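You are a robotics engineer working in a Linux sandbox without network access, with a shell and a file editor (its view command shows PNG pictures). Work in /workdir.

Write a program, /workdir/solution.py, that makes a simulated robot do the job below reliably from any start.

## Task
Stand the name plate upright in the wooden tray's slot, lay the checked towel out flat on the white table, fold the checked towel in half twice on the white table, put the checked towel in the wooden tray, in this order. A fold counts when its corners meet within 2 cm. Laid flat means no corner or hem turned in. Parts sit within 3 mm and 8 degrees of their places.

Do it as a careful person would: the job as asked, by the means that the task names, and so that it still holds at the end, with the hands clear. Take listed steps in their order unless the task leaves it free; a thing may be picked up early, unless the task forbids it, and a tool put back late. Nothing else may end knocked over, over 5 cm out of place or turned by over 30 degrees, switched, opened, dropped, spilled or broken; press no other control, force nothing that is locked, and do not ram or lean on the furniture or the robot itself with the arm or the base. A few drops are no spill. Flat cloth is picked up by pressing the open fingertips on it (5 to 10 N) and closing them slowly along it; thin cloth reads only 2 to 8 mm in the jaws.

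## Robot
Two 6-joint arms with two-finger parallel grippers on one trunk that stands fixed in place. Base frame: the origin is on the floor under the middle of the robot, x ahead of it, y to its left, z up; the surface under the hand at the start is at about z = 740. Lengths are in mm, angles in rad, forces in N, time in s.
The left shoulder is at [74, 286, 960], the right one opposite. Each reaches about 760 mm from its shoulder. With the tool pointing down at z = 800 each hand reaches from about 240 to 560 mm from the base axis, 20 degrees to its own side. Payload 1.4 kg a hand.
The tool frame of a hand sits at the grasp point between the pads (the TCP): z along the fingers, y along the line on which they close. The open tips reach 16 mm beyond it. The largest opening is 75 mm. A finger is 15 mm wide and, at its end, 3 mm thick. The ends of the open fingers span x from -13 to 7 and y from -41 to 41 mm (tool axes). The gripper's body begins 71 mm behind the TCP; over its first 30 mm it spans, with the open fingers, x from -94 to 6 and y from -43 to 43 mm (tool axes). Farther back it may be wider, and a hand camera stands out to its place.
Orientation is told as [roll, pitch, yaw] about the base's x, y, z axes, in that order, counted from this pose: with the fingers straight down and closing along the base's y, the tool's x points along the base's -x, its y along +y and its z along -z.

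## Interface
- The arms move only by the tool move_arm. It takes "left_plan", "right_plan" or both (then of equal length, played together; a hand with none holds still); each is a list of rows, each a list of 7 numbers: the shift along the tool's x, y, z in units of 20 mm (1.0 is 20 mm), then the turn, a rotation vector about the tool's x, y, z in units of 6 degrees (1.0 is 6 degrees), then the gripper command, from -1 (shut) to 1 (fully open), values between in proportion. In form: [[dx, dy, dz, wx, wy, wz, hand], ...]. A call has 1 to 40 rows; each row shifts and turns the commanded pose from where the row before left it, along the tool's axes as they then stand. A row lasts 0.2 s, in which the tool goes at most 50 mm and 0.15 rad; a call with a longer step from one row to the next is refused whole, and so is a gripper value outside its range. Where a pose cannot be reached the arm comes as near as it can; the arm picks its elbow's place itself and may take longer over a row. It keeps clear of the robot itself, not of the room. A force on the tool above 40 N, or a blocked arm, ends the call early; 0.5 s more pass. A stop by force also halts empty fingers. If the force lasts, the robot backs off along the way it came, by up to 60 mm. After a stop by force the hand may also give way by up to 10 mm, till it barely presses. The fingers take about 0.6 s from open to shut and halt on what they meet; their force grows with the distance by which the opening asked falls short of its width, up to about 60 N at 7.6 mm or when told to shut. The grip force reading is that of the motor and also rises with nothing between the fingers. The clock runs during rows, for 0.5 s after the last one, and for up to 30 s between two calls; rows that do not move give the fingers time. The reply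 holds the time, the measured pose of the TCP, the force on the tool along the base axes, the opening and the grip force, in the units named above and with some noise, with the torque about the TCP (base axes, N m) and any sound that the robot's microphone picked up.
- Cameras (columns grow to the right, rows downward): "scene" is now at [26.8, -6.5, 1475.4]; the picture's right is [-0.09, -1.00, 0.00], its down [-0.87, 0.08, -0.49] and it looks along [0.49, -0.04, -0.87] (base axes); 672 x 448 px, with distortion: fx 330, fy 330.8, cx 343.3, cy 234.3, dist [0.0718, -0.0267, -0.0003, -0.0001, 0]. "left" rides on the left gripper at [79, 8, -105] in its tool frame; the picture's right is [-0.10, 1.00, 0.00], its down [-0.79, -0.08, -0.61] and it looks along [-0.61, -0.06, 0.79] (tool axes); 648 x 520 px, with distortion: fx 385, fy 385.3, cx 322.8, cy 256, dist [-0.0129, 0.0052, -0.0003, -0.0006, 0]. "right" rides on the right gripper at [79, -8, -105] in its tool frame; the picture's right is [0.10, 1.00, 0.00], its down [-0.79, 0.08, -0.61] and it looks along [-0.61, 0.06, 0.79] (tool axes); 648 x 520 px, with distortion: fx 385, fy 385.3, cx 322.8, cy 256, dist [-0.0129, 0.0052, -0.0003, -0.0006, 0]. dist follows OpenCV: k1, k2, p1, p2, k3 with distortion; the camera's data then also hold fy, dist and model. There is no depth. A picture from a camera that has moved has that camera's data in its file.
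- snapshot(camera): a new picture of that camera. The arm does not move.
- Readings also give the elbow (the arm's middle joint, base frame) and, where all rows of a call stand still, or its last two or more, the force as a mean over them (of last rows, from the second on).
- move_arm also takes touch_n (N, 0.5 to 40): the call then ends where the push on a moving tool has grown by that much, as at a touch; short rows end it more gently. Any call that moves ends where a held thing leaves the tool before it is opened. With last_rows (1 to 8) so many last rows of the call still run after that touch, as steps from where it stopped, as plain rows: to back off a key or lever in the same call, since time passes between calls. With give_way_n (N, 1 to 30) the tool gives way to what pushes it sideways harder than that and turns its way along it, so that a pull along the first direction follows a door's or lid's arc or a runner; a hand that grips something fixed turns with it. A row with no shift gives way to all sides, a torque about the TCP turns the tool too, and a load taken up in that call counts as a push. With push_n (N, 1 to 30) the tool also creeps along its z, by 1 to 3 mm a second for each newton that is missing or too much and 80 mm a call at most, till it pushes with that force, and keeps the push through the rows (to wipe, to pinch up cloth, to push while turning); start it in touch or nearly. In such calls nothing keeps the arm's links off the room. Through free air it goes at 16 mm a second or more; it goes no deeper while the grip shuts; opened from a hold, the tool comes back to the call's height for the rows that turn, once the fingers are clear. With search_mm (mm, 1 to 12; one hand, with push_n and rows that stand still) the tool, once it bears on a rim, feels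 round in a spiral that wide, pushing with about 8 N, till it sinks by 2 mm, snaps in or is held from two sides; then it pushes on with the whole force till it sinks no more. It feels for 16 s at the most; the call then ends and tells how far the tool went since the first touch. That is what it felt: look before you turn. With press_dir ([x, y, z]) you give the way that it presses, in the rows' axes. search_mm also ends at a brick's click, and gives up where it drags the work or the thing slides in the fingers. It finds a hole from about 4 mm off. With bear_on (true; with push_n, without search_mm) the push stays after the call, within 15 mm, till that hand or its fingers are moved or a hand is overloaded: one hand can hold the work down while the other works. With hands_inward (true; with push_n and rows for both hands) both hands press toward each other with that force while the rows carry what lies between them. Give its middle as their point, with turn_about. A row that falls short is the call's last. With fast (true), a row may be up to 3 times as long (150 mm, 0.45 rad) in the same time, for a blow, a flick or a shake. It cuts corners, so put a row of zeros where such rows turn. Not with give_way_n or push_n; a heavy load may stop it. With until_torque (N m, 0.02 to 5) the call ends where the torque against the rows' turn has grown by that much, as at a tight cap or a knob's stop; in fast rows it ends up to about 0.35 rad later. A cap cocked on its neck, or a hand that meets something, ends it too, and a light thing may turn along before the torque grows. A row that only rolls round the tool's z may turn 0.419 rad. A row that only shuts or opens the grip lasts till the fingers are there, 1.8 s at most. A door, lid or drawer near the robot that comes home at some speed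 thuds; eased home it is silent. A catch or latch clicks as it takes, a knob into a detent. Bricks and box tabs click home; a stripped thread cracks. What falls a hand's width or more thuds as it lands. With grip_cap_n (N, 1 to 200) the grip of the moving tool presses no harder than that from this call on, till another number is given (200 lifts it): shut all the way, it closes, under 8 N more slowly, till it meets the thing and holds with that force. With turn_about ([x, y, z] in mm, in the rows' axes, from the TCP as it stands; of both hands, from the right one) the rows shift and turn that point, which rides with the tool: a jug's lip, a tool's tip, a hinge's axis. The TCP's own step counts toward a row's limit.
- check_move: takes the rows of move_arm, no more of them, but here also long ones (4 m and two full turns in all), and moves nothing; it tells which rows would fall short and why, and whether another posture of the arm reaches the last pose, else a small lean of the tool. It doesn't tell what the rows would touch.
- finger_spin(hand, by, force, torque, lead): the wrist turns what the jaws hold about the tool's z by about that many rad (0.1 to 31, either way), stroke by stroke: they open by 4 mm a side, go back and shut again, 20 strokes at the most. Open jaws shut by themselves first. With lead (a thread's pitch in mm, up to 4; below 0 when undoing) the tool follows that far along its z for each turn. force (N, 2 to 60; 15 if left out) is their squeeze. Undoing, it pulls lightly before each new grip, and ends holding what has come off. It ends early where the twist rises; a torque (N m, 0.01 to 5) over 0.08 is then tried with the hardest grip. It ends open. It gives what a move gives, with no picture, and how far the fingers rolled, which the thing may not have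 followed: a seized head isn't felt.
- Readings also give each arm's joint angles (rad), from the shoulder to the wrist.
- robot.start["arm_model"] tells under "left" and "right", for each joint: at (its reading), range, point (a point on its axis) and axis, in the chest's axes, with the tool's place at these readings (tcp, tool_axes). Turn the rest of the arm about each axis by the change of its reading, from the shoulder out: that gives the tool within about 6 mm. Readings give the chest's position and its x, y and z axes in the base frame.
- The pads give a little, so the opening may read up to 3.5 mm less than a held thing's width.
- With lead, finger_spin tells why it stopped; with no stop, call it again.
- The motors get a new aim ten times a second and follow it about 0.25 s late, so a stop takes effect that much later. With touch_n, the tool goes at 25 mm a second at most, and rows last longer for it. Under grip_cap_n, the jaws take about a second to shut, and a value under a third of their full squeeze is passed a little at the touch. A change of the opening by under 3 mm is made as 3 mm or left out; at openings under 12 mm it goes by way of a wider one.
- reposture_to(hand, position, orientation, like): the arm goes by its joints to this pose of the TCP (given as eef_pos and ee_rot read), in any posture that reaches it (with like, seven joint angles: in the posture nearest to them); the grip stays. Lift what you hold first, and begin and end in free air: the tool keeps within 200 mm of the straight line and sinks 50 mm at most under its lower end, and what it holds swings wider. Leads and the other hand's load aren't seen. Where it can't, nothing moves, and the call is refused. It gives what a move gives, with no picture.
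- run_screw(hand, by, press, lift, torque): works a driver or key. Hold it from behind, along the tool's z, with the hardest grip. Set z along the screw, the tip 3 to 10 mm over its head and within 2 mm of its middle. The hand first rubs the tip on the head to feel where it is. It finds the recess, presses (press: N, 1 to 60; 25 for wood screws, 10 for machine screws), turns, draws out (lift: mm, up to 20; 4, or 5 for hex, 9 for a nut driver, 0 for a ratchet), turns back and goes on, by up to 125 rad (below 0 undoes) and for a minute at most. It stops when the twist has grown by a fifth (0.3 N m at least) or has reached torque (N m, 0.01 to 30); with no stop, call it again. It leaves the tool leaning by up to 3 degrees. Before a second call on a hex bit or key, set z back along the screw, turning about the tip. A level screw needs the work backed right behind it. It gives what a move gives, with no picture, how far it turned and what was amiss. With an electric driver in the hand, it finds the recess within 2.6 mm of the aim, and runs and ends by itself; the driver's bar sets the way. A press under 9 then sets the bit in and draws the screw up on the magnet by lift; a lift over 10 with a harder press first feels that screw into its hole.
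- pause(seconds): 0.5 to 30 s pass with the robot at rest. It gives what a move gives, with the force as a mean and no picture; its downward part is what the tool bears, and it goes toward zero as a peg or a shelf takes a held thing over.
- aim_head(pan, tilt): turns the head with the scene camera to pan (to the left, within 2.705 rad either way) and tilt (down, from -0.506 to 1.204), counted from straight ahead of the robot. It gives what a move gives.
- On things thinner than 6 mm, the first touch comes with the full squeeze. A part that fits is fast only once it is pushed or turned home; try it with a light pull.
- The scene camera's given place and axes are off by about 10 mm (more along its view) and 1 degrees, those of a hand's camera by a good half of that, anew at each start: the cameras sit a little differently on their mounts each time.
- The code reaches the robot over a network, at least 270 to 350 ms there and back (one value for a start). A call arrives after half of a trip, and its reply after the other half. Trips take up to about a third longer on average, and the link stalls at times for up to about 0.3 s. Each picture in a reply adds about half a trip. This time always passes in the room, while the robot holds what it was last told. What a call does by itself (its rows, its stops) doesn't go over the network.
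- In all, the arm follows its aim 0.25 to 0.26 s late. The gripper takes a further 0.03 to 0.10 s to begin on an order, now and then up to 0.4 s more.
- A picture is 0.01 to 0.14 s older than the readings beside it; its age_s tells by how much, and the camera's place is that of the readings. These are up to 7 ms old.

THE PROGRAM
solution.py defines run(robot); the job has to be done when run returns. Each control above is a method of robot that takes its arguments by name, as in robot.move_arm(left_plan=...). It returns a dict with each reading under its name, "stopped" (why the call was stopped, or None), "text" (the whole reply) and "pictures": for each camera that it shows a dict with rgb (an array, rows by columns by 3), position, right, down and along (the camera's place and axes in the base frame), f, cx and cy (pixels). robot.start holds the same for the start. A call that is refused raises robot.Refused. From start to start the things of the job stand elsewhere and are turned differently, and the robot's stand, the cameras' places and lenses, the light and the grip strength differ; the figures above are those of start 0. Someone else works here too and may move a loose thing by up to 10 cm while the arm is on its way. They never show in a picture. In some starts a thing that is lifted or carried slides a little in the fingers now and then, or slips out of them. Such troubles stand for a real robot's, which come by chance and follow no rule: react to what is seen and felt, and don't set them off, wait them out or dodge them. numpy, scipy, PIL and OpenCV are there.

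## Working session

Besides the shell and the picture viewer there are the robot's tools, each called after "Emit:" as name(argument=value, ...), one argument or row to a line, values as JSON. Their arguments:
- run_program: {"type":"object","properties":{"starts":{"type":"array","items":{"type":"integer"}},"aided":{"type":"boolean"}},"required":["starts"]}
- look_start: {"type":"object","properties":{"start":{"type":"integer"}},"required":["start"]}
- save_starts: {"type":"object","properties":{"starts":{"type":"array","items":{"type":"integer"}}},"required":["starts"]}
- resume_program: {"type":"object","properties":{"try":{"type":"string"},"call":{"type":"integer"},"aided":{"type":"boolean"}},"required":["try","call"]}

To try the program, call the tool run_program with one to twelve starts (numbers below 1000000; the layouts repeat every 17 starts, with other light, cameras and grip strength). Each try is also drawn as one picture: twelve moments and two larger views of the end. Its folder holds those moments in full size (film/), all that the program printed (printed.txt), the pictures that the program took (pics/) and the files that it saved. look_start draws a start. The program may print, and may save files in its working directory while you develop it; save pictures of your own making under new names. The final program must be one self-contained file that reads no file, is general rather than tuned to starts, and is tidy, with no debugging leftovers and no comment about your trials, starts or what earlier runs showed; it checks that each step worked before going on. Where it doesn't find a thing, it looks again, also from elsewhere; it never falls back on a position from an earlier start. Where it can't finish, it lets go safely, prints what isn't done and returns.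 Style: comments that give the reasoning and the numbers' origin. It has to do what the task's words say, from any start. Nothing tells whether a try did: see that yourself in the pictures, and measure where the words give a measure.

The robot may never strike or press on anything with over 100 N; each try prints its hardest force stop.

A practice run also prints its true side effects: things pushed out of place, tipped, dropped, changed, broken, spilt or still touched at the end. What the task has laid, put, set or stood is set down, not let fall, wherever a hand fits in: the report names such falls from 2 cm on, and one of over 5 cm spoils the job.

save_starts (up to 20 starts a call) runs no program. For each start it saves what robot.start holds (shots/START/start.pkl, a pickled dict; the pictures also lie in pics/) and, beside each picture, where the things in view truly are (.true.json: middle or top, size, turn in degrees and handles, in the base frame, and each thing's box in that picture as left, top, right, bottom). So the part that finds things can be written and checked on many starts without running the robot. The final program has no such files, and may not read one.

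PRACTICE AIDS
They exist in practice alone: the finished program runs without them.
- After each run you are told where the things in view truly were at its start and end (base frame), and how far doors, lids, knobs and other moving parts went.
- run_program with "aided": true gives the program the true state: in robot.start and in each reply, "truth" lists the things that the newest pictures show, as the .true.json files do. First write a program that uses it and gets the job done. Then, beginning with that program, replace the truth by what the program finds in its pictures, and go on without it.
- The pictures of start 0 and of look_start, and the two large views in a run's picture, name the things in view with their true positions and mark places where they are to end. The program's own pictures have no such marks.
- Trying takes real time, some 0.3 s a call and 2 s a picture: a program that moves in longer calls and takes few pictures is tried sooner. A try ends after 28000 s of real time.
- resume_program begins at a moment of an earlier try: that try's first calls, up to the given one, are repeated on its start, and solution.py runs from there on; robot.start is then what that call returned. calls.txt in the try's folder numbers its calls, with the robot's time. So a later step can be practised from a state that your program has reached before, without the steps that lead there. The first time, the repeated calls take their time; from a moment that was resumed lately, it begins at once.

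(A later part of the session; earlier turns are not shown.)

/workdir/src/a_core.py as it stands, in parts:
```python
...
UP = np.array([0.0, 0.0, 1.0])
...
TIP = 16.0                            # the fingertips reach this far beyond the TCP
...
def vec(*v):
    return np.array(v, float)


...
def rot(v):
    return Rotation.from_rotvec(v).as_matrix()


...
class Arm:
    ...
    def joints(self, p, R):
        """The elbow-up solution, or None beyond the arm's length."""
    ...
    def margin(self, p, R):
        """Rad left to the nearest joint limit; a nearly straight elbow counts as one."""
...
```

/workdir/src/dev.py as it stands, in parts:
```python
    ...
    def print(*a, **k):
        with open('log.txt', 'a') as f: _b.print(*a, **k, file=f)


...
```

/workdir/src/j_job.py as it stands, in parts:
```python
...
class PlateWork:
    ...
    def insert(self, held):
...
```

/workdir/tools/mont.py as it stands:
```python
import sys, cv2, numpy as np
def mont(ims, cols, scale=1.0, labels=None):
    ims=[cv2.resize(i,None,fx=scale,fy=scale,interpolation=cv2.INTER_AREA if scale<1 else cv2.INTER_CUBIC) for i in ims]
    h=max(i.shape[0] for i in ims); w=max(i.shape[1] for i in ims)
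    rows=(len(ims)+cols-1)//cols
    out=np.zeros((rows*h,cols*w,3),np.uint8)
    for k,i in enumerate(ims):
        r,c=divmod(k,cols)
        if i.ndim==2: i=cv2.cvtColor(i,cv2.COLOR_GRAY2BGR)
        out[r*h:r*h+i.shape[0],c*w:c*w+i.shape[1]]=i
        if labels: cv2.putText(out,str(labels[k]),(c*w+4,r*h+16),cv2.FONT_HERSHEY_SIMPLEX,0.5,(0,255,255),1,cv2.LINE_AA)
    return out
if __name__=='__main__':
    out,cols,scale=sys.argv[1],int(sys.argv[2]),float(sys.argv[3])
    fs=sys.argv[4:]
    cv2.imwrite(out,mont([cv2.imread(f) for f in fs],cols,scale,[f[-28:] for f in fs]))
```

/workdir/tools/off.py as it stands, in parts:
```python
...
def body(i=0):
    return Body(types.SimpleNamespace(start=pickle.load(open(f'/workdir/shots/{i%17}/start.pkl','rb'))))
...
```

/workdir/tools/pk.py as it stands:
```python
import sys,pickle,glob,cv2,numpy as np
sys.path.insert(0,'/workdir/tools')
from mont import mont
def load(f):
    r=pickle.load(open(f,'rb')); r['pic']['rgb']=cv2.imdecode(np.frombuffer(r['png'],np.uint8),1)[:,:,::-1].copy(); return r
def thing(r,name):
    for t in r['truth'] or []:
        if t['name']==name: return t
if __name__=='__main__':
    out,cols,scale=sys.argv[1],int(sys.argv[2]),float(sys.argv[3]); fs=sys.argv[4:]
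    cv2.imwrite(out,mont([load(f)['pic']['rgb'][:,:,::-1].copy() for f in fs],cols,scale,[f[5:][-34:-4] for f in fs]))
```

```bash
cd /workdir && cat > tmp/ks.py <<'EOF'
import sys; sys.path.insert(0,'tools')
from off import *
b=body(0)
def Hpose(tip,l,w,phi,delta,skew,cam):
    # l: from the held end toward the far end; w: inward; cam=+1: camera on the inward (l) side
    s=np.radians(skew); z=w*np.sin(s)+l*np.cos(s); x=cam*(l*np.sin(s)-w*np.cos(s)); R=np.c_[x,np.cross(z,x),z]
    R=rot(np.radians(phi)*np.cross(UP,l))@rot(np.radians(delta)*np.cross(UP,z))@R
    return tip-TIP*R[:,2],R
def show(h,pose):
    q=b.arm[h].joints(*pose)
    return '  ----------------  ' if q is None else '%5.2f(p%3d s%3d r%4d)'%(b.arm[h].margin(*pose),*np.degrees(q[3:]))
print('Y+: H right pointing +x')
for hand,yp,ya,yl in (('right',0,0,200),('right',-60,-60,140),('left',0,0,200)):
  for cam in (1,-1):
   for skew in (60,75,90,105,120):
    l,w=vec(0,1,0),vec(1,0,0); x=370
    print(hand,yp,cam,skew,*[show(hand,Hpose(vec(x,y,z),l,w,phi,d,skew,cam)) for y,z,phi,d in ((yp,745,0,35),(yp,800,40,25),(ya,950,90,0),(yl-50,880,135,-25),(yl,750,180,-35))])
print('X')
for hand in ('right',):
  for cam in (1,-1):
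   for skew in (60,75,90,105,120):
    l,w=vec(1,0,0),vec(0,1,0); y=-55
    print(hand,cam,skew,*[show(hand,Hpose(vec(x,y,z),l,w,phi,d,skew,cam)) for x,z,phi,d in ((320,745,0,35),(320,800,40,25),(340,950,90,0),(490,880,135,-25),(540,750,180,-35))])
EOF
python tmp/ks.py
```

```text
Y+: H right pointing +x
right 0 1 60  0.36(p-66 s 10 r  97)  0.67(p-19 s 36 r  79)  0.69(p 15 s 48 r  40)  0.41(p 47 s 47 r  20)   ----------------  
right 0 1 75  0.09(p-57 s 28 r 112)  0.45(p-19 s 53 r  92)  0.48(p-16 s 60 r  28)  0.64(p 10 s 51 r   1)   ----------------  
right 0 1 90 -0.25(p-37 s 43 r 132)  0.07(p -2 s 69 r 113)  0.30(p-70 s 66 r   0)  0.67(p-26 s 49 r -20)   ----------------  
right 0 1 105 -0.71(p -5 s 53 r 158) -0.92(p 58 s 78 r 170) -0.66(p-125 s 63 r -32)  0.52(p-57 s 42 r -39)  0.60(p  6 s 43 r -47)
right 0 1 120 -0.94(p 30 s 54 r-171) -0.61(p123 s 72 r-129) -1.11(p-151 s 52 r -49)  0.10(p-82 s 30 r -52)  0.95(p-15 s 32 r -63)
right 0 -1 60  0.56(p-55 s 23 r -72)  0.52(p-16 s 42 r -88) -0.23(p  4 s 52 r-130) -0.65(p 28 s 48 r-155)   ----------------  
right 0 -1 75  0.80(p-39 s 37 r -57)  0.52(p -9 s 57 r -75) -0.52(p-33 s 63 r-147) -1.05(p -9 s 51 r-178) -1.01(p 53 s 54 r 176)
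right 0 -1 90  0.70(p-15 s 47 r -39)  0.30(p 12 s 70 r -54) -1.08(p-91 s 66 r-179) -0.69(p-47 s 47 r 157) -0.53(p 11 s 50 r 148)
right 0 -1 105  0.60(p 13 s 53 r -16)  0.17(p 71 s 78 r  -7) -0.78(p-132 s 60 r 151) -0.37(p-77 s 35 r 139) -0.15(p-14 s 40 r 126)
right 0 -1 120  0.58(p 46 s 54 r   6)   ----------------   -1.05(p-148 s 48 r 139) -0.16(p-95 s 20 r 127)  0.14(p-29 s 26 r 109)
right -60 1 60  0.21(p-76 s  1 r  91)  0.48(p-29 s 30 r  72)  0.76(p  9 s 44 r  34)  0.72(p 32 s 46 r  17)   ----------------  
right -60 1 75  0.21(p-71 s 21 r 106)  0.49(p-33 s 49 r  84)  0.56(p-22 s 55 r  23)  0.67(p  0 s 49 r  -1)   ----------------  
right -60 1 90 -0.12(p-54 s 39 r 124)  0.28(p-24 s 67 r 102)  0.21(p-75 s 61 r   0)  0.71(p-35 s 47 r -22)  0.63(p 19 s 51 r -30)
right -60 1 105 -0.56(p-23 s 51 r 150) -0.57(p 26 s 79 r 150) -0.76(p-131 s 59 r -26)  0.36(p-67 s 39 r -40)  0.79(p -8 s 42 r -49)
right -60 1 120 -1.08(p 13 s 54 r-179) -0.33(p106 s 75 r-131) -1.25(p-159 s 49 r -42) -0.07(p-92 s 26 r -52)  0.92(p-27 s 30 r -65)
right -60 -1 60  0.34(p-68 s 17 r -76)  0.42(p-29 s 40 r -93) -0.34(p -3 s 49 r-137) -0.72(p 16 s 47 r-159) -0.74(p 75 s 53 r-160)
right -60 -1 75  0.56(p-52 s 33 r -62)  0.56(p-25 s 55 r -81) -0.61(p-45 s 59 r-153) -1.05(p-20 s 49 r 178) -0.95(p 32 s 54 r 172)
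right -60 -1 90  0.74(p-30 s 45 r -44)  0.32(p -9 s 69 r -64) -1.08(p-102 s 62 r-180) -0.65(p-58 s 43 r 155) -0.47(p -2 s 49 r 144)
right -60 -1 105  0.62(p -2 s 52 r -23)  0.15(p 38 s 79 r -23) -0.92(p-140 s 55 r 156) -0.35(p-88 s 31 r 138) -0.09(p-27 s 38 r 123)
right -60 -1 120  0.58(p 28 s 54 r   0) -0.68(p127 s 77 r  47) -1.19(p-155 s 44 r 145) -0.32(p-106 s 14 r 127)  0.19(p-40 s 22 r 107)
left 0 1 60  0.58(p 46 s-54 r  -6)  0.73(p  6 s-46 r  -9)  0.69(p 15 s-48 r -40)  0.40(p -7 s-23 r -58)  0.19(p-77 s 26 r -69)
left 0 1 75  0.60(p 13 s-53 r  16)  0.71(p-26 s-47 r   9)  0.48(p-16 s-60 r -28)  0.31(p-19 s-43 r -68) -0.10(p-93 s  7 r -84)
left 0 1 90  0.70(p-15 s-47 r  39)  0.45(p-62 s-43 r  28)  0.30(p-70 s-66 r   0)  0.30(p-29 s-62 r -79) -0.12(p-95 s-15 r-101)
left 0 1 105  0.80(p-39 s-37 r  57) -0.11(p-94 s-33 r  44) -0.66(p-125 s-63 r  32)  0.14(p-25 s-80 r -97) -0.06(p-75 s-36 r-121)
left 0 1 120  0.56(p-55 s-23 r  72) -0.53(p-118 s-17 r  55) -1.11(p-151 s-52 r  49) -0.45(p113 s-83 r 117) -0.54(p-38 s-50 r-148)
left 0 -1 60 -0.94(p 30 s-54 r 171) -0.87(p-10 s-47 r 167) -0.23(p  4 s-52 r 130)  0.20(p-16 s-36 r 106) -0.16(p-96 s  6 r  94)
left 0 -1 75 -0.71(p -5 s-53 r-158) -0.89(p-51 s-46 r-168) -0.52(p-33 s-63 r 147)  0.38(p-25 s-53 r  96) -0.01(p-88 s-15 r  78)
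left 0 -1 90 -0.25(p-37 s-43 r-132) -0.52(p-90 s-37 r-147) -1.08(p-91 s-66 r-180)  0.34(p-27 s-68 r  86)  0.27(p-68 s-33 r  62)
left 0 -1 105  0.09(p-57 s-28 r-112) -0.47(p-114 s-21 r-132) -0.78(p-132 s-60 r-151)  0.11(p-13 s-81 r  67)  0.45(p-42 s-45 r  44)
left 0 -1 120  0.36(p-66 s-10 r -97) -0.68(p-126 s -1 r-123) -1.05(p-148 s-48 r-139) -0.64(p124 s-84 r -65)  0.61(p-13 s-52 r  22)
X
right 1 60  0.05(p-85 s-13 r -99)  0.42(p-21 s-40 r -86)  0.60(p 25 s-53 r -52)  0.67(p 47 s-49 r -30)   ----------------  
right 1 75 -0.00(p-70 s-33 r-118)  0.23(p-13 s-57 r-104)  0.35(p -1 s-68 r -42)  0.56(p 14 s-55 r -10)   ----------------  
right 1 90 -0.42(p-40 s-48 r-142) -0.37(p 17 s-71 r-138)  0.18(p-74 s-77 r   0)  0.55(p-24 s-56 r  14)  0.27(p 41 s-53 r  17)
right 1 105 -0.95(p -2 s-54 r-172) -0.81(p 74 s-72 r 164) -1.10(p-151 s-71 r  51)  0.46(p-61 s-50 r  37)  0.70(p  5 s-47 r  39)
right 1 120 -0.71(p 32 s-53 r 158) -0.37(p109 s-64 r 127) -1.45(p-171 s-57 r  65) -0.02(p-89 s-38 r  53)  0.88(p-18 s-37 r  57)
right -1 60  0.37(p-66 s-29 r  66)  0.62(p-15 s-47 r  77)  0.05(p 18 s-57 r 114) -0.45(p 33 s-50 r 143)   ----------------  
right -1 75  0.55(p-43 s-42 r  49)  0.47(p -2 s-60 r  60) -0.18(p-13 s-71 r 128) -0.86(p -2 s-56 r 167) -0.95(p 54 s-54 r 172)
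right -1 90  0.64(p-16 s-51 r  28)  0.30(p 28 s-70 r  31) -1.08(p-99 s-77 r 179) -0.80(p-47 s-54 r-164) -0.72(p 15 s-53 r-159)
right -1 105  0.58(p 14 s-54 r   5)  0.13(p 80 s-73 r -13) -1.15(p-153 s-68 r-137) -0.40(p-83 s-44 r-141) -0.28(p-15 s-44 r-134)
right -1 120  0.60(p 43 s-53 r -16) -0.71(p128 s-68 r -51) -1.36(p-165 s-53 r-127) -0.31(p-105 s-28 r-127)  0.05(p-34 s-31 r-115)
```

```bash
cd /workdir; wc -l src/*.py; cat src/m_fold.py
```

```text
   391 src/a_core.py
   163 src/b_tray.py
   154 src/c_plate.py
   293 src/d_towel.py
   106 src/dev.py
   330 src/j_job.py
   309 src/k_cloth.py
   287 src/l_flat.py
   400 src/m_fold.py
    25 src/n_main.py
  2458 total


# ---------------------------------------------------------------- steps 3 and 4: folding, and into the tray

FOLDED = {1: vec(437, 157), 2: vec(220, 166)}      # as measured: each fold's bend takes up a few mm
HALF = FOLDED[1][1] / 2
LAYER = 1.15                        # the cloth's thickness, as felt
STACK_Z = TABLE_Z + 2 * LAYER + 3   # a leaning fingertip on two layers: it touches with its edge
BITE = 39.0                         # less than two checks of cloth slide under the finger instead of rising
GAP = 11.0                          # the outer finger comes down this far beyond the hems
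END_SPAN, END_LEAN = 114.0, np.radians(30)         # leaning apart, two grippers that face each other come to 95 mm
HEM_INSET = 24.0                    # corners more than 30 mm from a grip droop and get tucked under


def facing(hand, tip, out, z, tilt=0.0, lean=END_LEAN):
    """A hand's pose at an end of the towel that points along the heading out, leaning away from the
    other hand; tilt swings the fingertips outward."""
    R = rot(tilt * along(out - np.pi / 2)) @ tool_down(out + SIDE[hand] * np.pi / 2, lean)
    return at_height(tip, z) - TIP * R[:, 2], R


def side_on(hand, out, lift, dip, skew=60):
    """The axes of a hand that holds a corner of that end by its faces, from the side. Its fingers lie skew to the towel's
    length; lift raises the end from lying to hanging, and dip points the fingers at the cloth's underside (degrees)."""
    o, inward, (lift, dip, skew) = along(out), along(out + SIDE[hand] * np.pi / 2), np.radians((lift, dip, skew))
    z, x = inward * np.sin(skew) - o * np.cos(skew), o * np.sin(skew) + inward * np.cos(skew)
    return rot(lift * np.cross(o, UP)) @ rot(dip * np.cross(UP, z)) @ np.c_[x, np.cross(z, x), z]


def across(end, width, back=0.0):
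    """The left and the right hand's point of an end, which is a frame in its middle with x pointing outward."""
    return out_of(end, [(-back, -SIDE[hand] * width / 2) for hand in HANDS])


def jaw_pose(tip, R, out, width):
    """The pose in which one of two fingertips, that far apart, is at tip, and the other one lies toward out."""
    return tip + width / 2 * R[:, 1] * np.sign(R[:, 1] @ out) - TIP * R[:, 2], R


class Folding(ClothHands):
    """The first fold is made by lifting the towel by the fold line. A pinch doesn't take several layers surely, and
    layers that are pushed up into a tent shift by 12 mm unless a fold joins them. So from then on the hand on the
    tray's side holds the towel by its faces, and the other one lifts the edge for it."""

    def __init__(self, station):
        super().__init__(station)
        self.hand, self.helper, self.side = station.near, OTHER[station.near], SIDE[station.near]
        self.folds = 0
        self.toward = 0.0         # the heading of the folded towel's length: its outline doesn't tell the two ends apart

    def run(self):
        """Looks, does the next step, and looks again. A fold that went wrong is undone by laying the towel out anew."""
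        restarts = 0
        for _ in range(30):
            try:
                if self.folds == 0:
                    self.first_fold(Flattening(self.station).run())
                    continue
                top = self.look()
                if self.folds == 2 and self.stowed(top):
                    return
                frame = self.packet(top)
                if frame is None:
                    self.folds, restarts = 0, restarts + 1
                    if restarts > V.get('restarts', 2):
                        break
                elif self.folds == 1:
                    if (end := self.turn_end(frame)) is not None:
                        self.second_fold(end)
                elif self.turn_packet(frame):
                    self.stow(top, frame)
            except Lost as lost:
                blame(lost)
                self.put_down()
        raise Trouble("the towel is not in the tray" if self.folds == 2 else "the towel is not folded twice")

    def packet(self, top):
        """The folded towel's frame, with x along its length; None if its size is wrong."""
        sheets = top.sheets()
        if not sheets:
            return None
        frame, size = sheets[0].outline()
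        if size[0] < size[1]:
            frame, size = frame + (0, 0, np.pi / 2), size[::-1]
        frame[2] = self.toward + wrap(frame[2] - self.toward, np.pi)
        dev_fold(self.body, frame, size, 'packet%d' % self.folds)
        return frame if (np.abs(size - FOLDED[self.folds]) < 22).all() else None

    def slide(self, frame, goal, places, width):
        """Moves the towel from frame to goal under fingertips that press on these places of it. Cloth
        holds better on cloth than on the table, so the layers stay as they are."""
        body, ways = self.body, {}
        steps = [frame + s * (goal - frame) for s in np.linspace(0, 1, 7)]
        for hand, place in places.items():
            ahead = self.azimuth(hand, out_of(steps[3], place))
            yaw = ahead - steps[3][2] + (0 if width else wrap(steps[3][2] + np.pi / 2 - ahead, np.pi))
            ways[hand] = [body.arm[hand].reach(at_height(out_of(step, place), TABLE_Z + 3), yaw + step[2], 0.0, True, 40)
                          for step in steps]
            if not all(ways[hand]):
                raise OutOfReach
        pressed = {h: [self.pressed(h, *pose, 6) for pose in way] for h, way in ways.items()}
        self.hover({h: way[0] for h, way in ways.items()}, 45, opening(width))
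        body.move({h: [(way[0][0] + 12 * UP, way[0][1]), pressed[h][0]] for h, way in ways.items()}, step=9, rest=1)
        if width:                # it takes both fingertips to turn the towel with one hand
            self.level(places)
        body.move({h: [(p, R @ way[0][1].T @ body.aim(h)[1]) for p, R in way] for h, way in pressed.items()}, step=12)
        body.move({h: (way[-1][0] + 60 * UP, way[-1][1]) for h, way in ways.items()}, step=14)
        self.toward = frame[2] + 0.7 * (goal[2] - frame[2])       # the fingertips slip by about a quarter of the turn

    def take_edge(self, pose, out, layers, bite):
        """pose: where the helper's inner finger pins all layers. The outer one comes along the table and pushes their edges
        up against it, into a tent. Till they have all begun to rise, the hand rolls so that this finger stays down."""
        body, hand, wide, (p, upright) = self.body, self.helper, bite + GAP, pose

        def roll(width):
            return rot(np.arcsin(layers * LAYER / (max(width, bite) + 3)) * np.cross(UP, out))

        def at(height):
            return {hand: jaw_pose(p + TIP * upright[:, 2] + height * UP, roll(wide) @ upright, out, wide)}

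        body.move(at(25), step=15, grip=opening(wide), rest=1)
        self.press(at(0), 2.5)
        aim, R = body.aim(hand)
        pin, R = aim - jaw_pose(np.zeros(3), R, out, wide)[0], roll(wide).T @ R
        stroke = [(*jaw_pose(pin, roll(width) @ R, out, width), opening(width)) for width in np.r_[wide - 5:3:-5, 0, 0, 0]]
        if body.play({hand: stroke}):
            body.jaws([hand], -1.0, rows=2)
        print("#%d edge" % body.robot.n, body.width(hand), body.tip(hand) - p - TIP * upright[:, 2])
        if body.width(hand) < 0.5:
            raise Lost
        self.holds[hand] = heading(-out) - yaw_of(upright)

    def lay_edge(self, pose, out):
        """Lets go of a tent at that pose. Only the outer finger moves, and the cloth springs after it."""
        body, hand, (p, R) = self.body, self.helper, pose
        body.move({hand: pose}, step=10, rest=1)
        body.play({hand: [(*jaw_pose(p + TIP * R[:, 2], R, out, width), opening(width + body.width(hand)))
                          for width in (0, 5, 10, 15, 20, 24, 24)]})
        self.holds.pop(hand, None)
        body.move({hand: (body.aim(hand)[0] - 45 * R[:, 2] + 15 * UP, R)}, step=12)

    def pat(self, spots, layers):
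        """The helper presses a ridge flat at these spots, with its fingertips in line with it."""
        body, hand, way = self.body, self.helper, []
        for spot in spots:
            if self.within_reach({hand: spot}):
                p, R = self.pinch_pose(hand, spot)
                way += [(p + (layers * LAYER + height) * UP, R) for height in (24, -12, -12, 24)]
        if way:
            self.hover({hand: way[0]}, 25, opening(32))
            body.move({hand: way + [(way[-1][0] + 25 * UP, way[-1][1])]}, step=12)

    # ---- the first fold

    def first_fold(self, sheet):
        """The hands lift the towel by its middle line. The corners then miss by twice the pinch's error, so each hand
        aims by the stripes that its own camera sees. It pinches 66 mm in: nearer to the hem, the pleat rucks it."""
        body, spots = self.body, line_spots(sheet, TOWEL[1] / 2, 66)
        inked = np.diff(sheet.pattern(vec((10, TOWEL[1] / 2 - 10), (10, TOWEL[1] / 2 + 10))))[0] * CHECK / 2
        shifts, views = self.match(spots, sheet.top)
        for hand in HANDS:
            spot = shifted(spots[hand], shifts[hand])
            frame, sides = np.r_[spot.point, spot.closing], np.sort(np.sin(spot.inward - spot.closing) * vec(-10, 50))
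            flanks = vec(*(views[hand].stripe(frame, (x - 40, sides[0]), (x + 40, sides[1])) - inked for x in (-45, 45)))
            print("   flanks", wrap(flanks, 40))
            off = np.angle(np.exp(1j * np.pi * flanks / CHECK).sum()) * CHECK / np.pi
            spots[hand] = shifted(spot, off * along(spot.closing)[:2])
        self.pinch(spots, 2.5)
        span = norm(body.tip("left") - body.tip("right")) + 12
        self.lay_doubled(TOWEL[1] / 2, span, -1, max(self.room()[0] + 60, 360), -self.side * 60)
        self.folds, self.toward = 1, self.side * np.pi / 2
        self.crease()

    def crease(self):
        """A fold that isn't pressed opens while it hangs, and its upper layer then lands 10 mm short."""
        ends = {}
        for hand in HANDS:
            frame = np.r_[self.body.tip(hand)[:2], np.pi]
            box = self.look_from(hand).extent(frame, (-130, -35), (30, 35))
            if box is None:
                return
            ends[hand] = out_of(frame, (box[1, 0] - 11, 0))
        dev_fold(self.body, vec(0, 0, 0), np.r_[ends['left'], ends['right']], 'crease')
        self.station.park([self.hand])
        run = unit(ends[self.hand] - ends[self.helper])
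        points = [ends[self.helper] + (k * 72 - 8) * run for k in range(6)]
        self.pat([Spot(point, heading(run), self.azimuth(self.helper, point)) for point in points], 2)

    # ---- the second fold

    def turn_end(self, frame):
        """Brings an end of the towel, once folded, to where both hands reach it. Returns its frame if it is there already."""
        near, far, _ = self.room()
        end = np.r_[out_of(frame, (FOLDED[1][0] / 2, 0)), frame[2]]
        goal = vec(np.clip(340, near + 70, far - 408), -self.side * 25, self.side * np.radians(145))
        if np.abs((end - goal) / (22, 35, 0.11)).max() < 1:
            return end
        self.slide(end, goal, {self.hand: (-80, 0), self.helper: (-335, 0)}, 0)

    def sight(self, end, back, slack):
        """Each hand's camera finds the corner on its side. Returns the end's frame, and the points of the
        end's edge at which the hands hold it."""
        views = {hand: self.look_from(hand) for hand in HANDS}
        for reach in (slack, 18):
            turns = [wrap(close.grain(point) - end[2], np.pi / 2) for point, close in zip(across(end, 100, 25), views.values())]
            end, corners = end + (0, 0, np.mean(turns)), []
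            for hand, close in views.items():
                sides = np.sort(-SIDE[hand] * vec(HALF - 45 - reach / 2, HALF + reach + 8))
                box = close.extent(end, (-back, sides[0]), (reach + 8, sides[1]))
                if box is None:
                    raise Lost
                corners.append(vec(box[1, 0], box[int(SIDE[hand] < 0), 1]))
            shift, run, corners = np.mean(corners, 0), corners[1] - corners[0], out_of(end, corners)
            print("   end", shift, run, np.degrees(turns), *corners)
            if np.abs(shift).max() > reach + 4 or abs(run[0]) > 25 or abs(run[1] - 2 * HALF) > 25:
                raise Lost
            end = np.r_[corners.mean(0), end[2]]
        dev_fold(self.body, end, run, 'sight')
        first = -self.side * (run[1] / 2 - HEM_INSET)
        return end, out_of(end, [(-SIDE[h] * run[0] / 2, first + self.side * END_SPAN * (h == self.helper)) for h in HANDS])

    def second_fold(self, end):
        """Both hands hang the towel by one end and lay it down in a U, so that the held end lands the way it lay."""
        self.hover({hand: facing(hand, tip, end[2], TABLE_Z + 60, lean=np.radians(17))
                    for hand, tip in zip(HANDS, across(end, 195, 15))}, 0, 1.0)
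        end, edge = self.sight(end, 70, 30)
        tips = edge - BITE * along(end[2])[:2]
        try:
            self.take_end(end, tips)
            tips, end = self.lay_in_u(end, tips)
            self.folds, self.toward = 2, np.pi
        finally:
            if any(self.body.tip(hand)[2] > TABLE_Z + 70 for hand in self.holds):
                end = vec(400, self.room(220)[2], np.pi)
                tips = across(end, END_SPAN)
            if self.holds:
                self.land(end, tips)

    def take_end(self, end, tips):
        """The helper lifts the end near its open side, and the other hand slips a finger into the arch
        that this makes. Then the helper lets go, and takes the closed side in a tent."""
        body, hand, helper, out = self.body, self.hand, self.helper, along(end[2])
        hold, tent = tips[::int(self.side)]
        inward, wide = unit(tent - hold), 42

        def lying(point, z, skew, dip=33, width=wide):
            """With the lower fingertip at that place."""
            return jaw_pose(at_height(point, z), side_on(hand, end[2], 0, dip, skew), UP, width)

        mouth = hold - 24 * out[:2] + 4 * inward          # where the arch is highest
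        skew = next((s for s in (70, 65, 60) if body.arm[hand].margin(*lying(mouth - 62 * inward, TABLE_Z + 8, s)) > 0.2), 55)
        self.hover({hand: lying(mouth - 62 * inward, TABLE_Z, skew)}, 45, opening(wide))
        p, R = facing(helper, hold + 34 * inward, end[2], STACK_Z)
        self.take_edge((p, R), out, 2, BITE)
        body.move({helper: (p + 52 * UP - 10 * out, R), hand: lying(mouth - 55 * inward, TABLE_Z + 8, skew)}, step=10)
        body.move({hand: [lying(mouth - back * inward, TABLE_Z + 4, skew) for back in (40, 0)]}, step=8, rest=1)
        dev_see(body, hand, end, 'under')
        self.lay_edge((p + 30 * UP - 2 * out, R), out)
        hold = hold + V.get('hx', 3) * out[:2] + V.get('hy', 2) * inward
        body.move({helper: (body.aim(helper)[0] + 60 * at_height(inward, 0), R), hand: lying(hold, TABLE_Z + 5, 60)}, step=8)
        body.play({hand: [(*lying(hold, TABLE_Z + 6, 60, 38 - 5 * width / wide, width + 3), opening(width))
                          for width in np.r_[wide - 8:0:-8, 0, 0, 0]]})
        self.holds[hand] = 0.0
        dev_see(body, hand, end, 'faces')
        if body.width(hand) < 0.5:
            raise Lost
        self.take_edge(facing(helper, tent, end[2], STACK_Z), out, 2, BITE)

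    def carry_end(self, way, step):
        """way: the fingertips' places, the end's heading, its height and its slope in degrees. The hands
        gain reach by swinging away from the robot."""
        body, goals = self.body, {hand: [] for hand in HANDS}
        grid = cells((0, -2), (20, 9)).reshape(-1, 2) * 5
        for tips, out, z, slope in way:
            hold, tent = tips[::int(self.side)]
            order = np.argsort(((grid - (slope, max(38 - slope, 0))) ** 2).sum(1))
            axes = (side_on(self.hand, out, *angles) for angles in grid[order])
            options = {self.hand: ((at_height(hold, z) - TIP * R[:, 2], R) for R in axes),
                       self.helper: (facing(self.helper, tent, out, z, -tilt) for tilt in np.radians(np.arange(0, 80, 5)))}
            for hand in HANDS:
                goals[hand].append(next((pose for pose in options[hand] if body.arm[hand].fits(*pose, 0.12)), None))
        if not all(goals["left"] + goals["right"]):
            raise OutOfReach
        stopped = body.move(goals, step=step)
        print("   w", [body.width(hand) for hand in HANDS], stopped)
        if stopped or min(body.width(hand) for hand in HANDS) < 0.5:
            raise Lost

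    def lay_in_u(self, end, tips):
        """Lays the lower half going away from the robot, and comes back over it. Returns where the
        fingertips are to land, and the frame of the lower end."""
        out, square = along(end[2])[:2], end[2] + wrap(np.pi - end[2])
        near, _, y = self.room(220)
        start, far = max(240, near + 5), 655                      # as near as the stand and as far as the arms allow
        top, high = TABLE_Z + FOLDED[1][0] - BITE + 25, TABLE_Z + 170

        def at(x, z, slope=78):
            return across(vec(x, y, square), END_SPAN), square, z, slope

        def arc(goal, out, angle, slope):
            sin, cos = np.sin(np.radians(angle)), np.cos(np.radians(angle))
            return goal + (at(far, 0)[0] - goal) * (1 - sin), out, STACK_Z + 12 + (high - STACK_Z - 12) * cos ** 1.3, slope

        self.carry_end([(tips - 2 * out, end[2], STACK_Z + 22, 8), (tips - 25 * out, end[2], STACK_Z + 80, 40)], 12)
        self.carry_end([at(430, 950, 65), at(400, top), at(start, top)], 20)
        dev_see(self.body, 'scene', vec(0, 0, 0), 'hang')
        # The lower hems first brush along the table, which sweeps them back. Then the hands outrun what
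        # they pay out, so the lower half is dragged straight by about 50 mm.
        way = [at(start + 120 * s, top - 12 - 40 * s) for s in np.linspace(0, 1, 4)]
        way += [at(start + 120 + s * (far - start - 120), top - 57 - (top - 57 - high) * s ** 1.2) for s in np.linspace(0, 1, 7)[1:]]
        end = vec(far - 305, y, square)
        self.carry_end(way + [arc(across(end, END_SPAN, BITE), square, angle, 65) for angle in (13, 26, 41, 55)], 15)
        end, edge = self.sight(end, 60, 40)
        # The corners come to lie 40 mm beyond the fingertips; the aim is between the lower two, of which the outer one shows.
        tips = edge + out_of(vec(0, 0, end[2]), [(-V.get('hs', 45) if hand == self.hand else -V.get('ss', 44), V.get('by', 0) * self.side) for hand in HANDS])
        self.carry_end([arc(tips, end[2], 64, 42), arc(tips, end[2], 75, 25)], 15)
        return tips, end

    def land(self, end, tips):
        """The tent spreads as it opens, which would push the corners on. So the other hand lets go last."""
        body, hand, helper, out = self.body, self.hand, self.helper, along(end[2])
        hold, tent = tips[::int(self.side)]
        R = side_on(hand, end[2], 0, 38)
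        body.move({helper: facing(helper, tent, end[2], STACK_Z + 9), hand: jaw_pose(at_height(hold, STACK_Z + 5), R, UP, 4)},
                  step=10, rest=1)
        dev_see(body, hand, end, 'low')
        self.lay_edge(facing(helper, tent, end[2], STACK_Z + 7, np.radians(31)), out)
        self.slip_off(-unit(R[:, 2] * (1, 1, 0)), [hand])
        dev_see(body, hand, end, 'off')
        self.station.park([hand])
        points = across(np.r_[tips.mean(0), end[2]], 90, -6)
        self.pat([Spot(point, end[2] + np.pi / 2, self.azimuth(helper, point)) for point in points], 4)
        dev_see(body, helper, end, 'patted')

    # ---- into the tray

    def turn_packet(self, frame):
        """Turns the closed side toward the tray, with room for a hand between the two and for the other hand's
        finger before the second fold. Returns whether the towel lies so already."""
        beside = HALF + max(TRAY_HALF[1] - self.side * self.station.tray[1] + 125, -20)
        goal = vec(max(402, self.room()[0] + 150), -self.side * beside, 0.0)
        if np.abs((frame - goal) / (20, 25, 0.1)).max() < 1:
            return True
        goal[2] = frame[2] - np.clip(1.15 * frame[2], -2, 2)
        self.slide(frame, goal, {self.nearer_hand(frame + goal): (0, 0)}, 70)

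    def stow(self, top, frame):
        """The helper lifts the second fold a little. The other hand slips a finger under the closed side, takes it by its
        faces and draws the towel in over the rim, low down: layers that hang free fan out."""
        body, tray, hand, helper, side = self.body, self.station.tray, self.hand, self.helper, self.side
        edge = np.r_[out_of(frame, (0, side * HALF)), frame[2] + side * np.pi / 2]
        shifts, views = self.match({hand: Spot(edge[:2], edge[2], frame[2])}, top)
        edge[:2] += shifts[hand]
        box = views[hand].extent(edge, (-50, -35), (30, 35))
        if box is None:
            raise Lost
        middle, out, ahead = np.r_[out_of(edge, (box[1, 0], 0)), 0], along(edge[2]), along(frame[2])
        dev_fold(body, frame, box[1], 'side')

        # The fingers also point 40 degrees away from the robot, or they wouldn't reach the farthest tray.
        lying = rot(side * np.radians(20) * UP) @ rot(np.radians(50) * np.cross(UP, out)) @ tool_down(frame[2], np.radians(15))

        def pose(point, z, steeper=0, width=0.0):
            """With the lower fingertip at that place."""
            return jaw_pose(at_height(point, z), rot(np.radians(steeper) * np.cross(out, UP)) @ lying, -out, width)

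        deep, beyond, bite = V.get('deep', 30), V.get('v', 20), 30
        entry, hold = middle - deep * out - 30 * ahead, middle - deep * out + beyond * ahead
        self.hover({hand: pose(entry + 110 * out, TABLE_Z, 0, OPEN_MM)}, 45, 1.0)
        nose = np.r_[(middle - FOLDED[2][0] / 2 * ahead - 35 * out)[:2], frame[2] + np.pi]
        self.hover({helper: facing(helper, out_of(nose, (-12, 0)), nose[2], TABLE_Z, lean=np.radians(20))}, 45, 1.0)
        box = self.look_from(helper).extent(nose, (-50, -25), (30, 25))
        if box is None:
            raise Lost
        p, R = facing(helper, out_of(nose, (box[1, 0] - bite, 0)), nose[2], STACK_Z + 2 * LAYER)
        self.take_edge((p, R), -ahead, 4, bite)
        body.move({helper: (p + 55 * UP + 8 * ahead, R)}, step=10)
        body.move({hand: [pose(point, TABLE_Z + 3, 0, OPEN_MM) for point in (entry + (deep + 15) * out, entry, hold)]}, step=10)
        dev_see(body, hand, frame, 'under2')
        self.lay_edge((p + 3 * UP, R), -ahead)
        self.station.park([helper])
        body.play({hand: [(*pose(hold, TABLE_Z + 4, 0, width + 4), opening(width)) for width in np.r_[66:0:-9, 0, 0, 0]]})
        dev_see(body, hand, frame, 'faces2')
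        place, z, steeper = hold[:2], TABLE_Z + 6, 0
        if body.width(hand) > 1.5:
            way = [out_of(tray, (beyond - 5, side * y)) for y in (-TRAY_HALF[1] - 80, -60, 0, HALF - deep - 7, HALF - deep + 8)]
            place, z, steeper = way[4], TRAY_FLOOR + 10, 20
            body.move({hand: [pose(hold, TABLE_Z + 25), pose(way[0], RIM_Z + 30)]}, step=14)
            dev_see(body, hand, tray, 'rim')
            body.move({hand: [pose(way[1], RIM_Z + 30, 5), pose(way[2], RIM_Z + 30, 10), pose(way[3], RIM_Z, 15), pose(place, z, steeper)]}, step=11)
        # The lower finger draws out along the tray's floor and rises before it meets the wall.
        body.play({hand: [(*pose(place + (back * out - 0.6 * up * ahead)[:2], z + up, steeper, width), opening(width + 4)) for width, back, up in
                          ((8, 0, 0), (16, 0, 0), (24, 0, 0), (24, 6, 3), (24, 12, 7), (24, 18, 12), (24, 24, 20), (24, 30, 35), (24, 36, 60))]})
        body.move({hand: (body.aim(hand)[0] + vec(-40, 0, 60), body.aim(hand)[1])}, step=20)

    def stowed(self, top):
        """A quarter of the folded towel's top is red, of which about 7000 mm2 show."""
        inside, outside = reds_in_tray(top.view, self.station.tray)
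        dev_fold(self.body, self.station.tray, vec(inside, outside), 'stowed?')
        return inside > 3500 and outside < 400 and not top.cloth.any()
```

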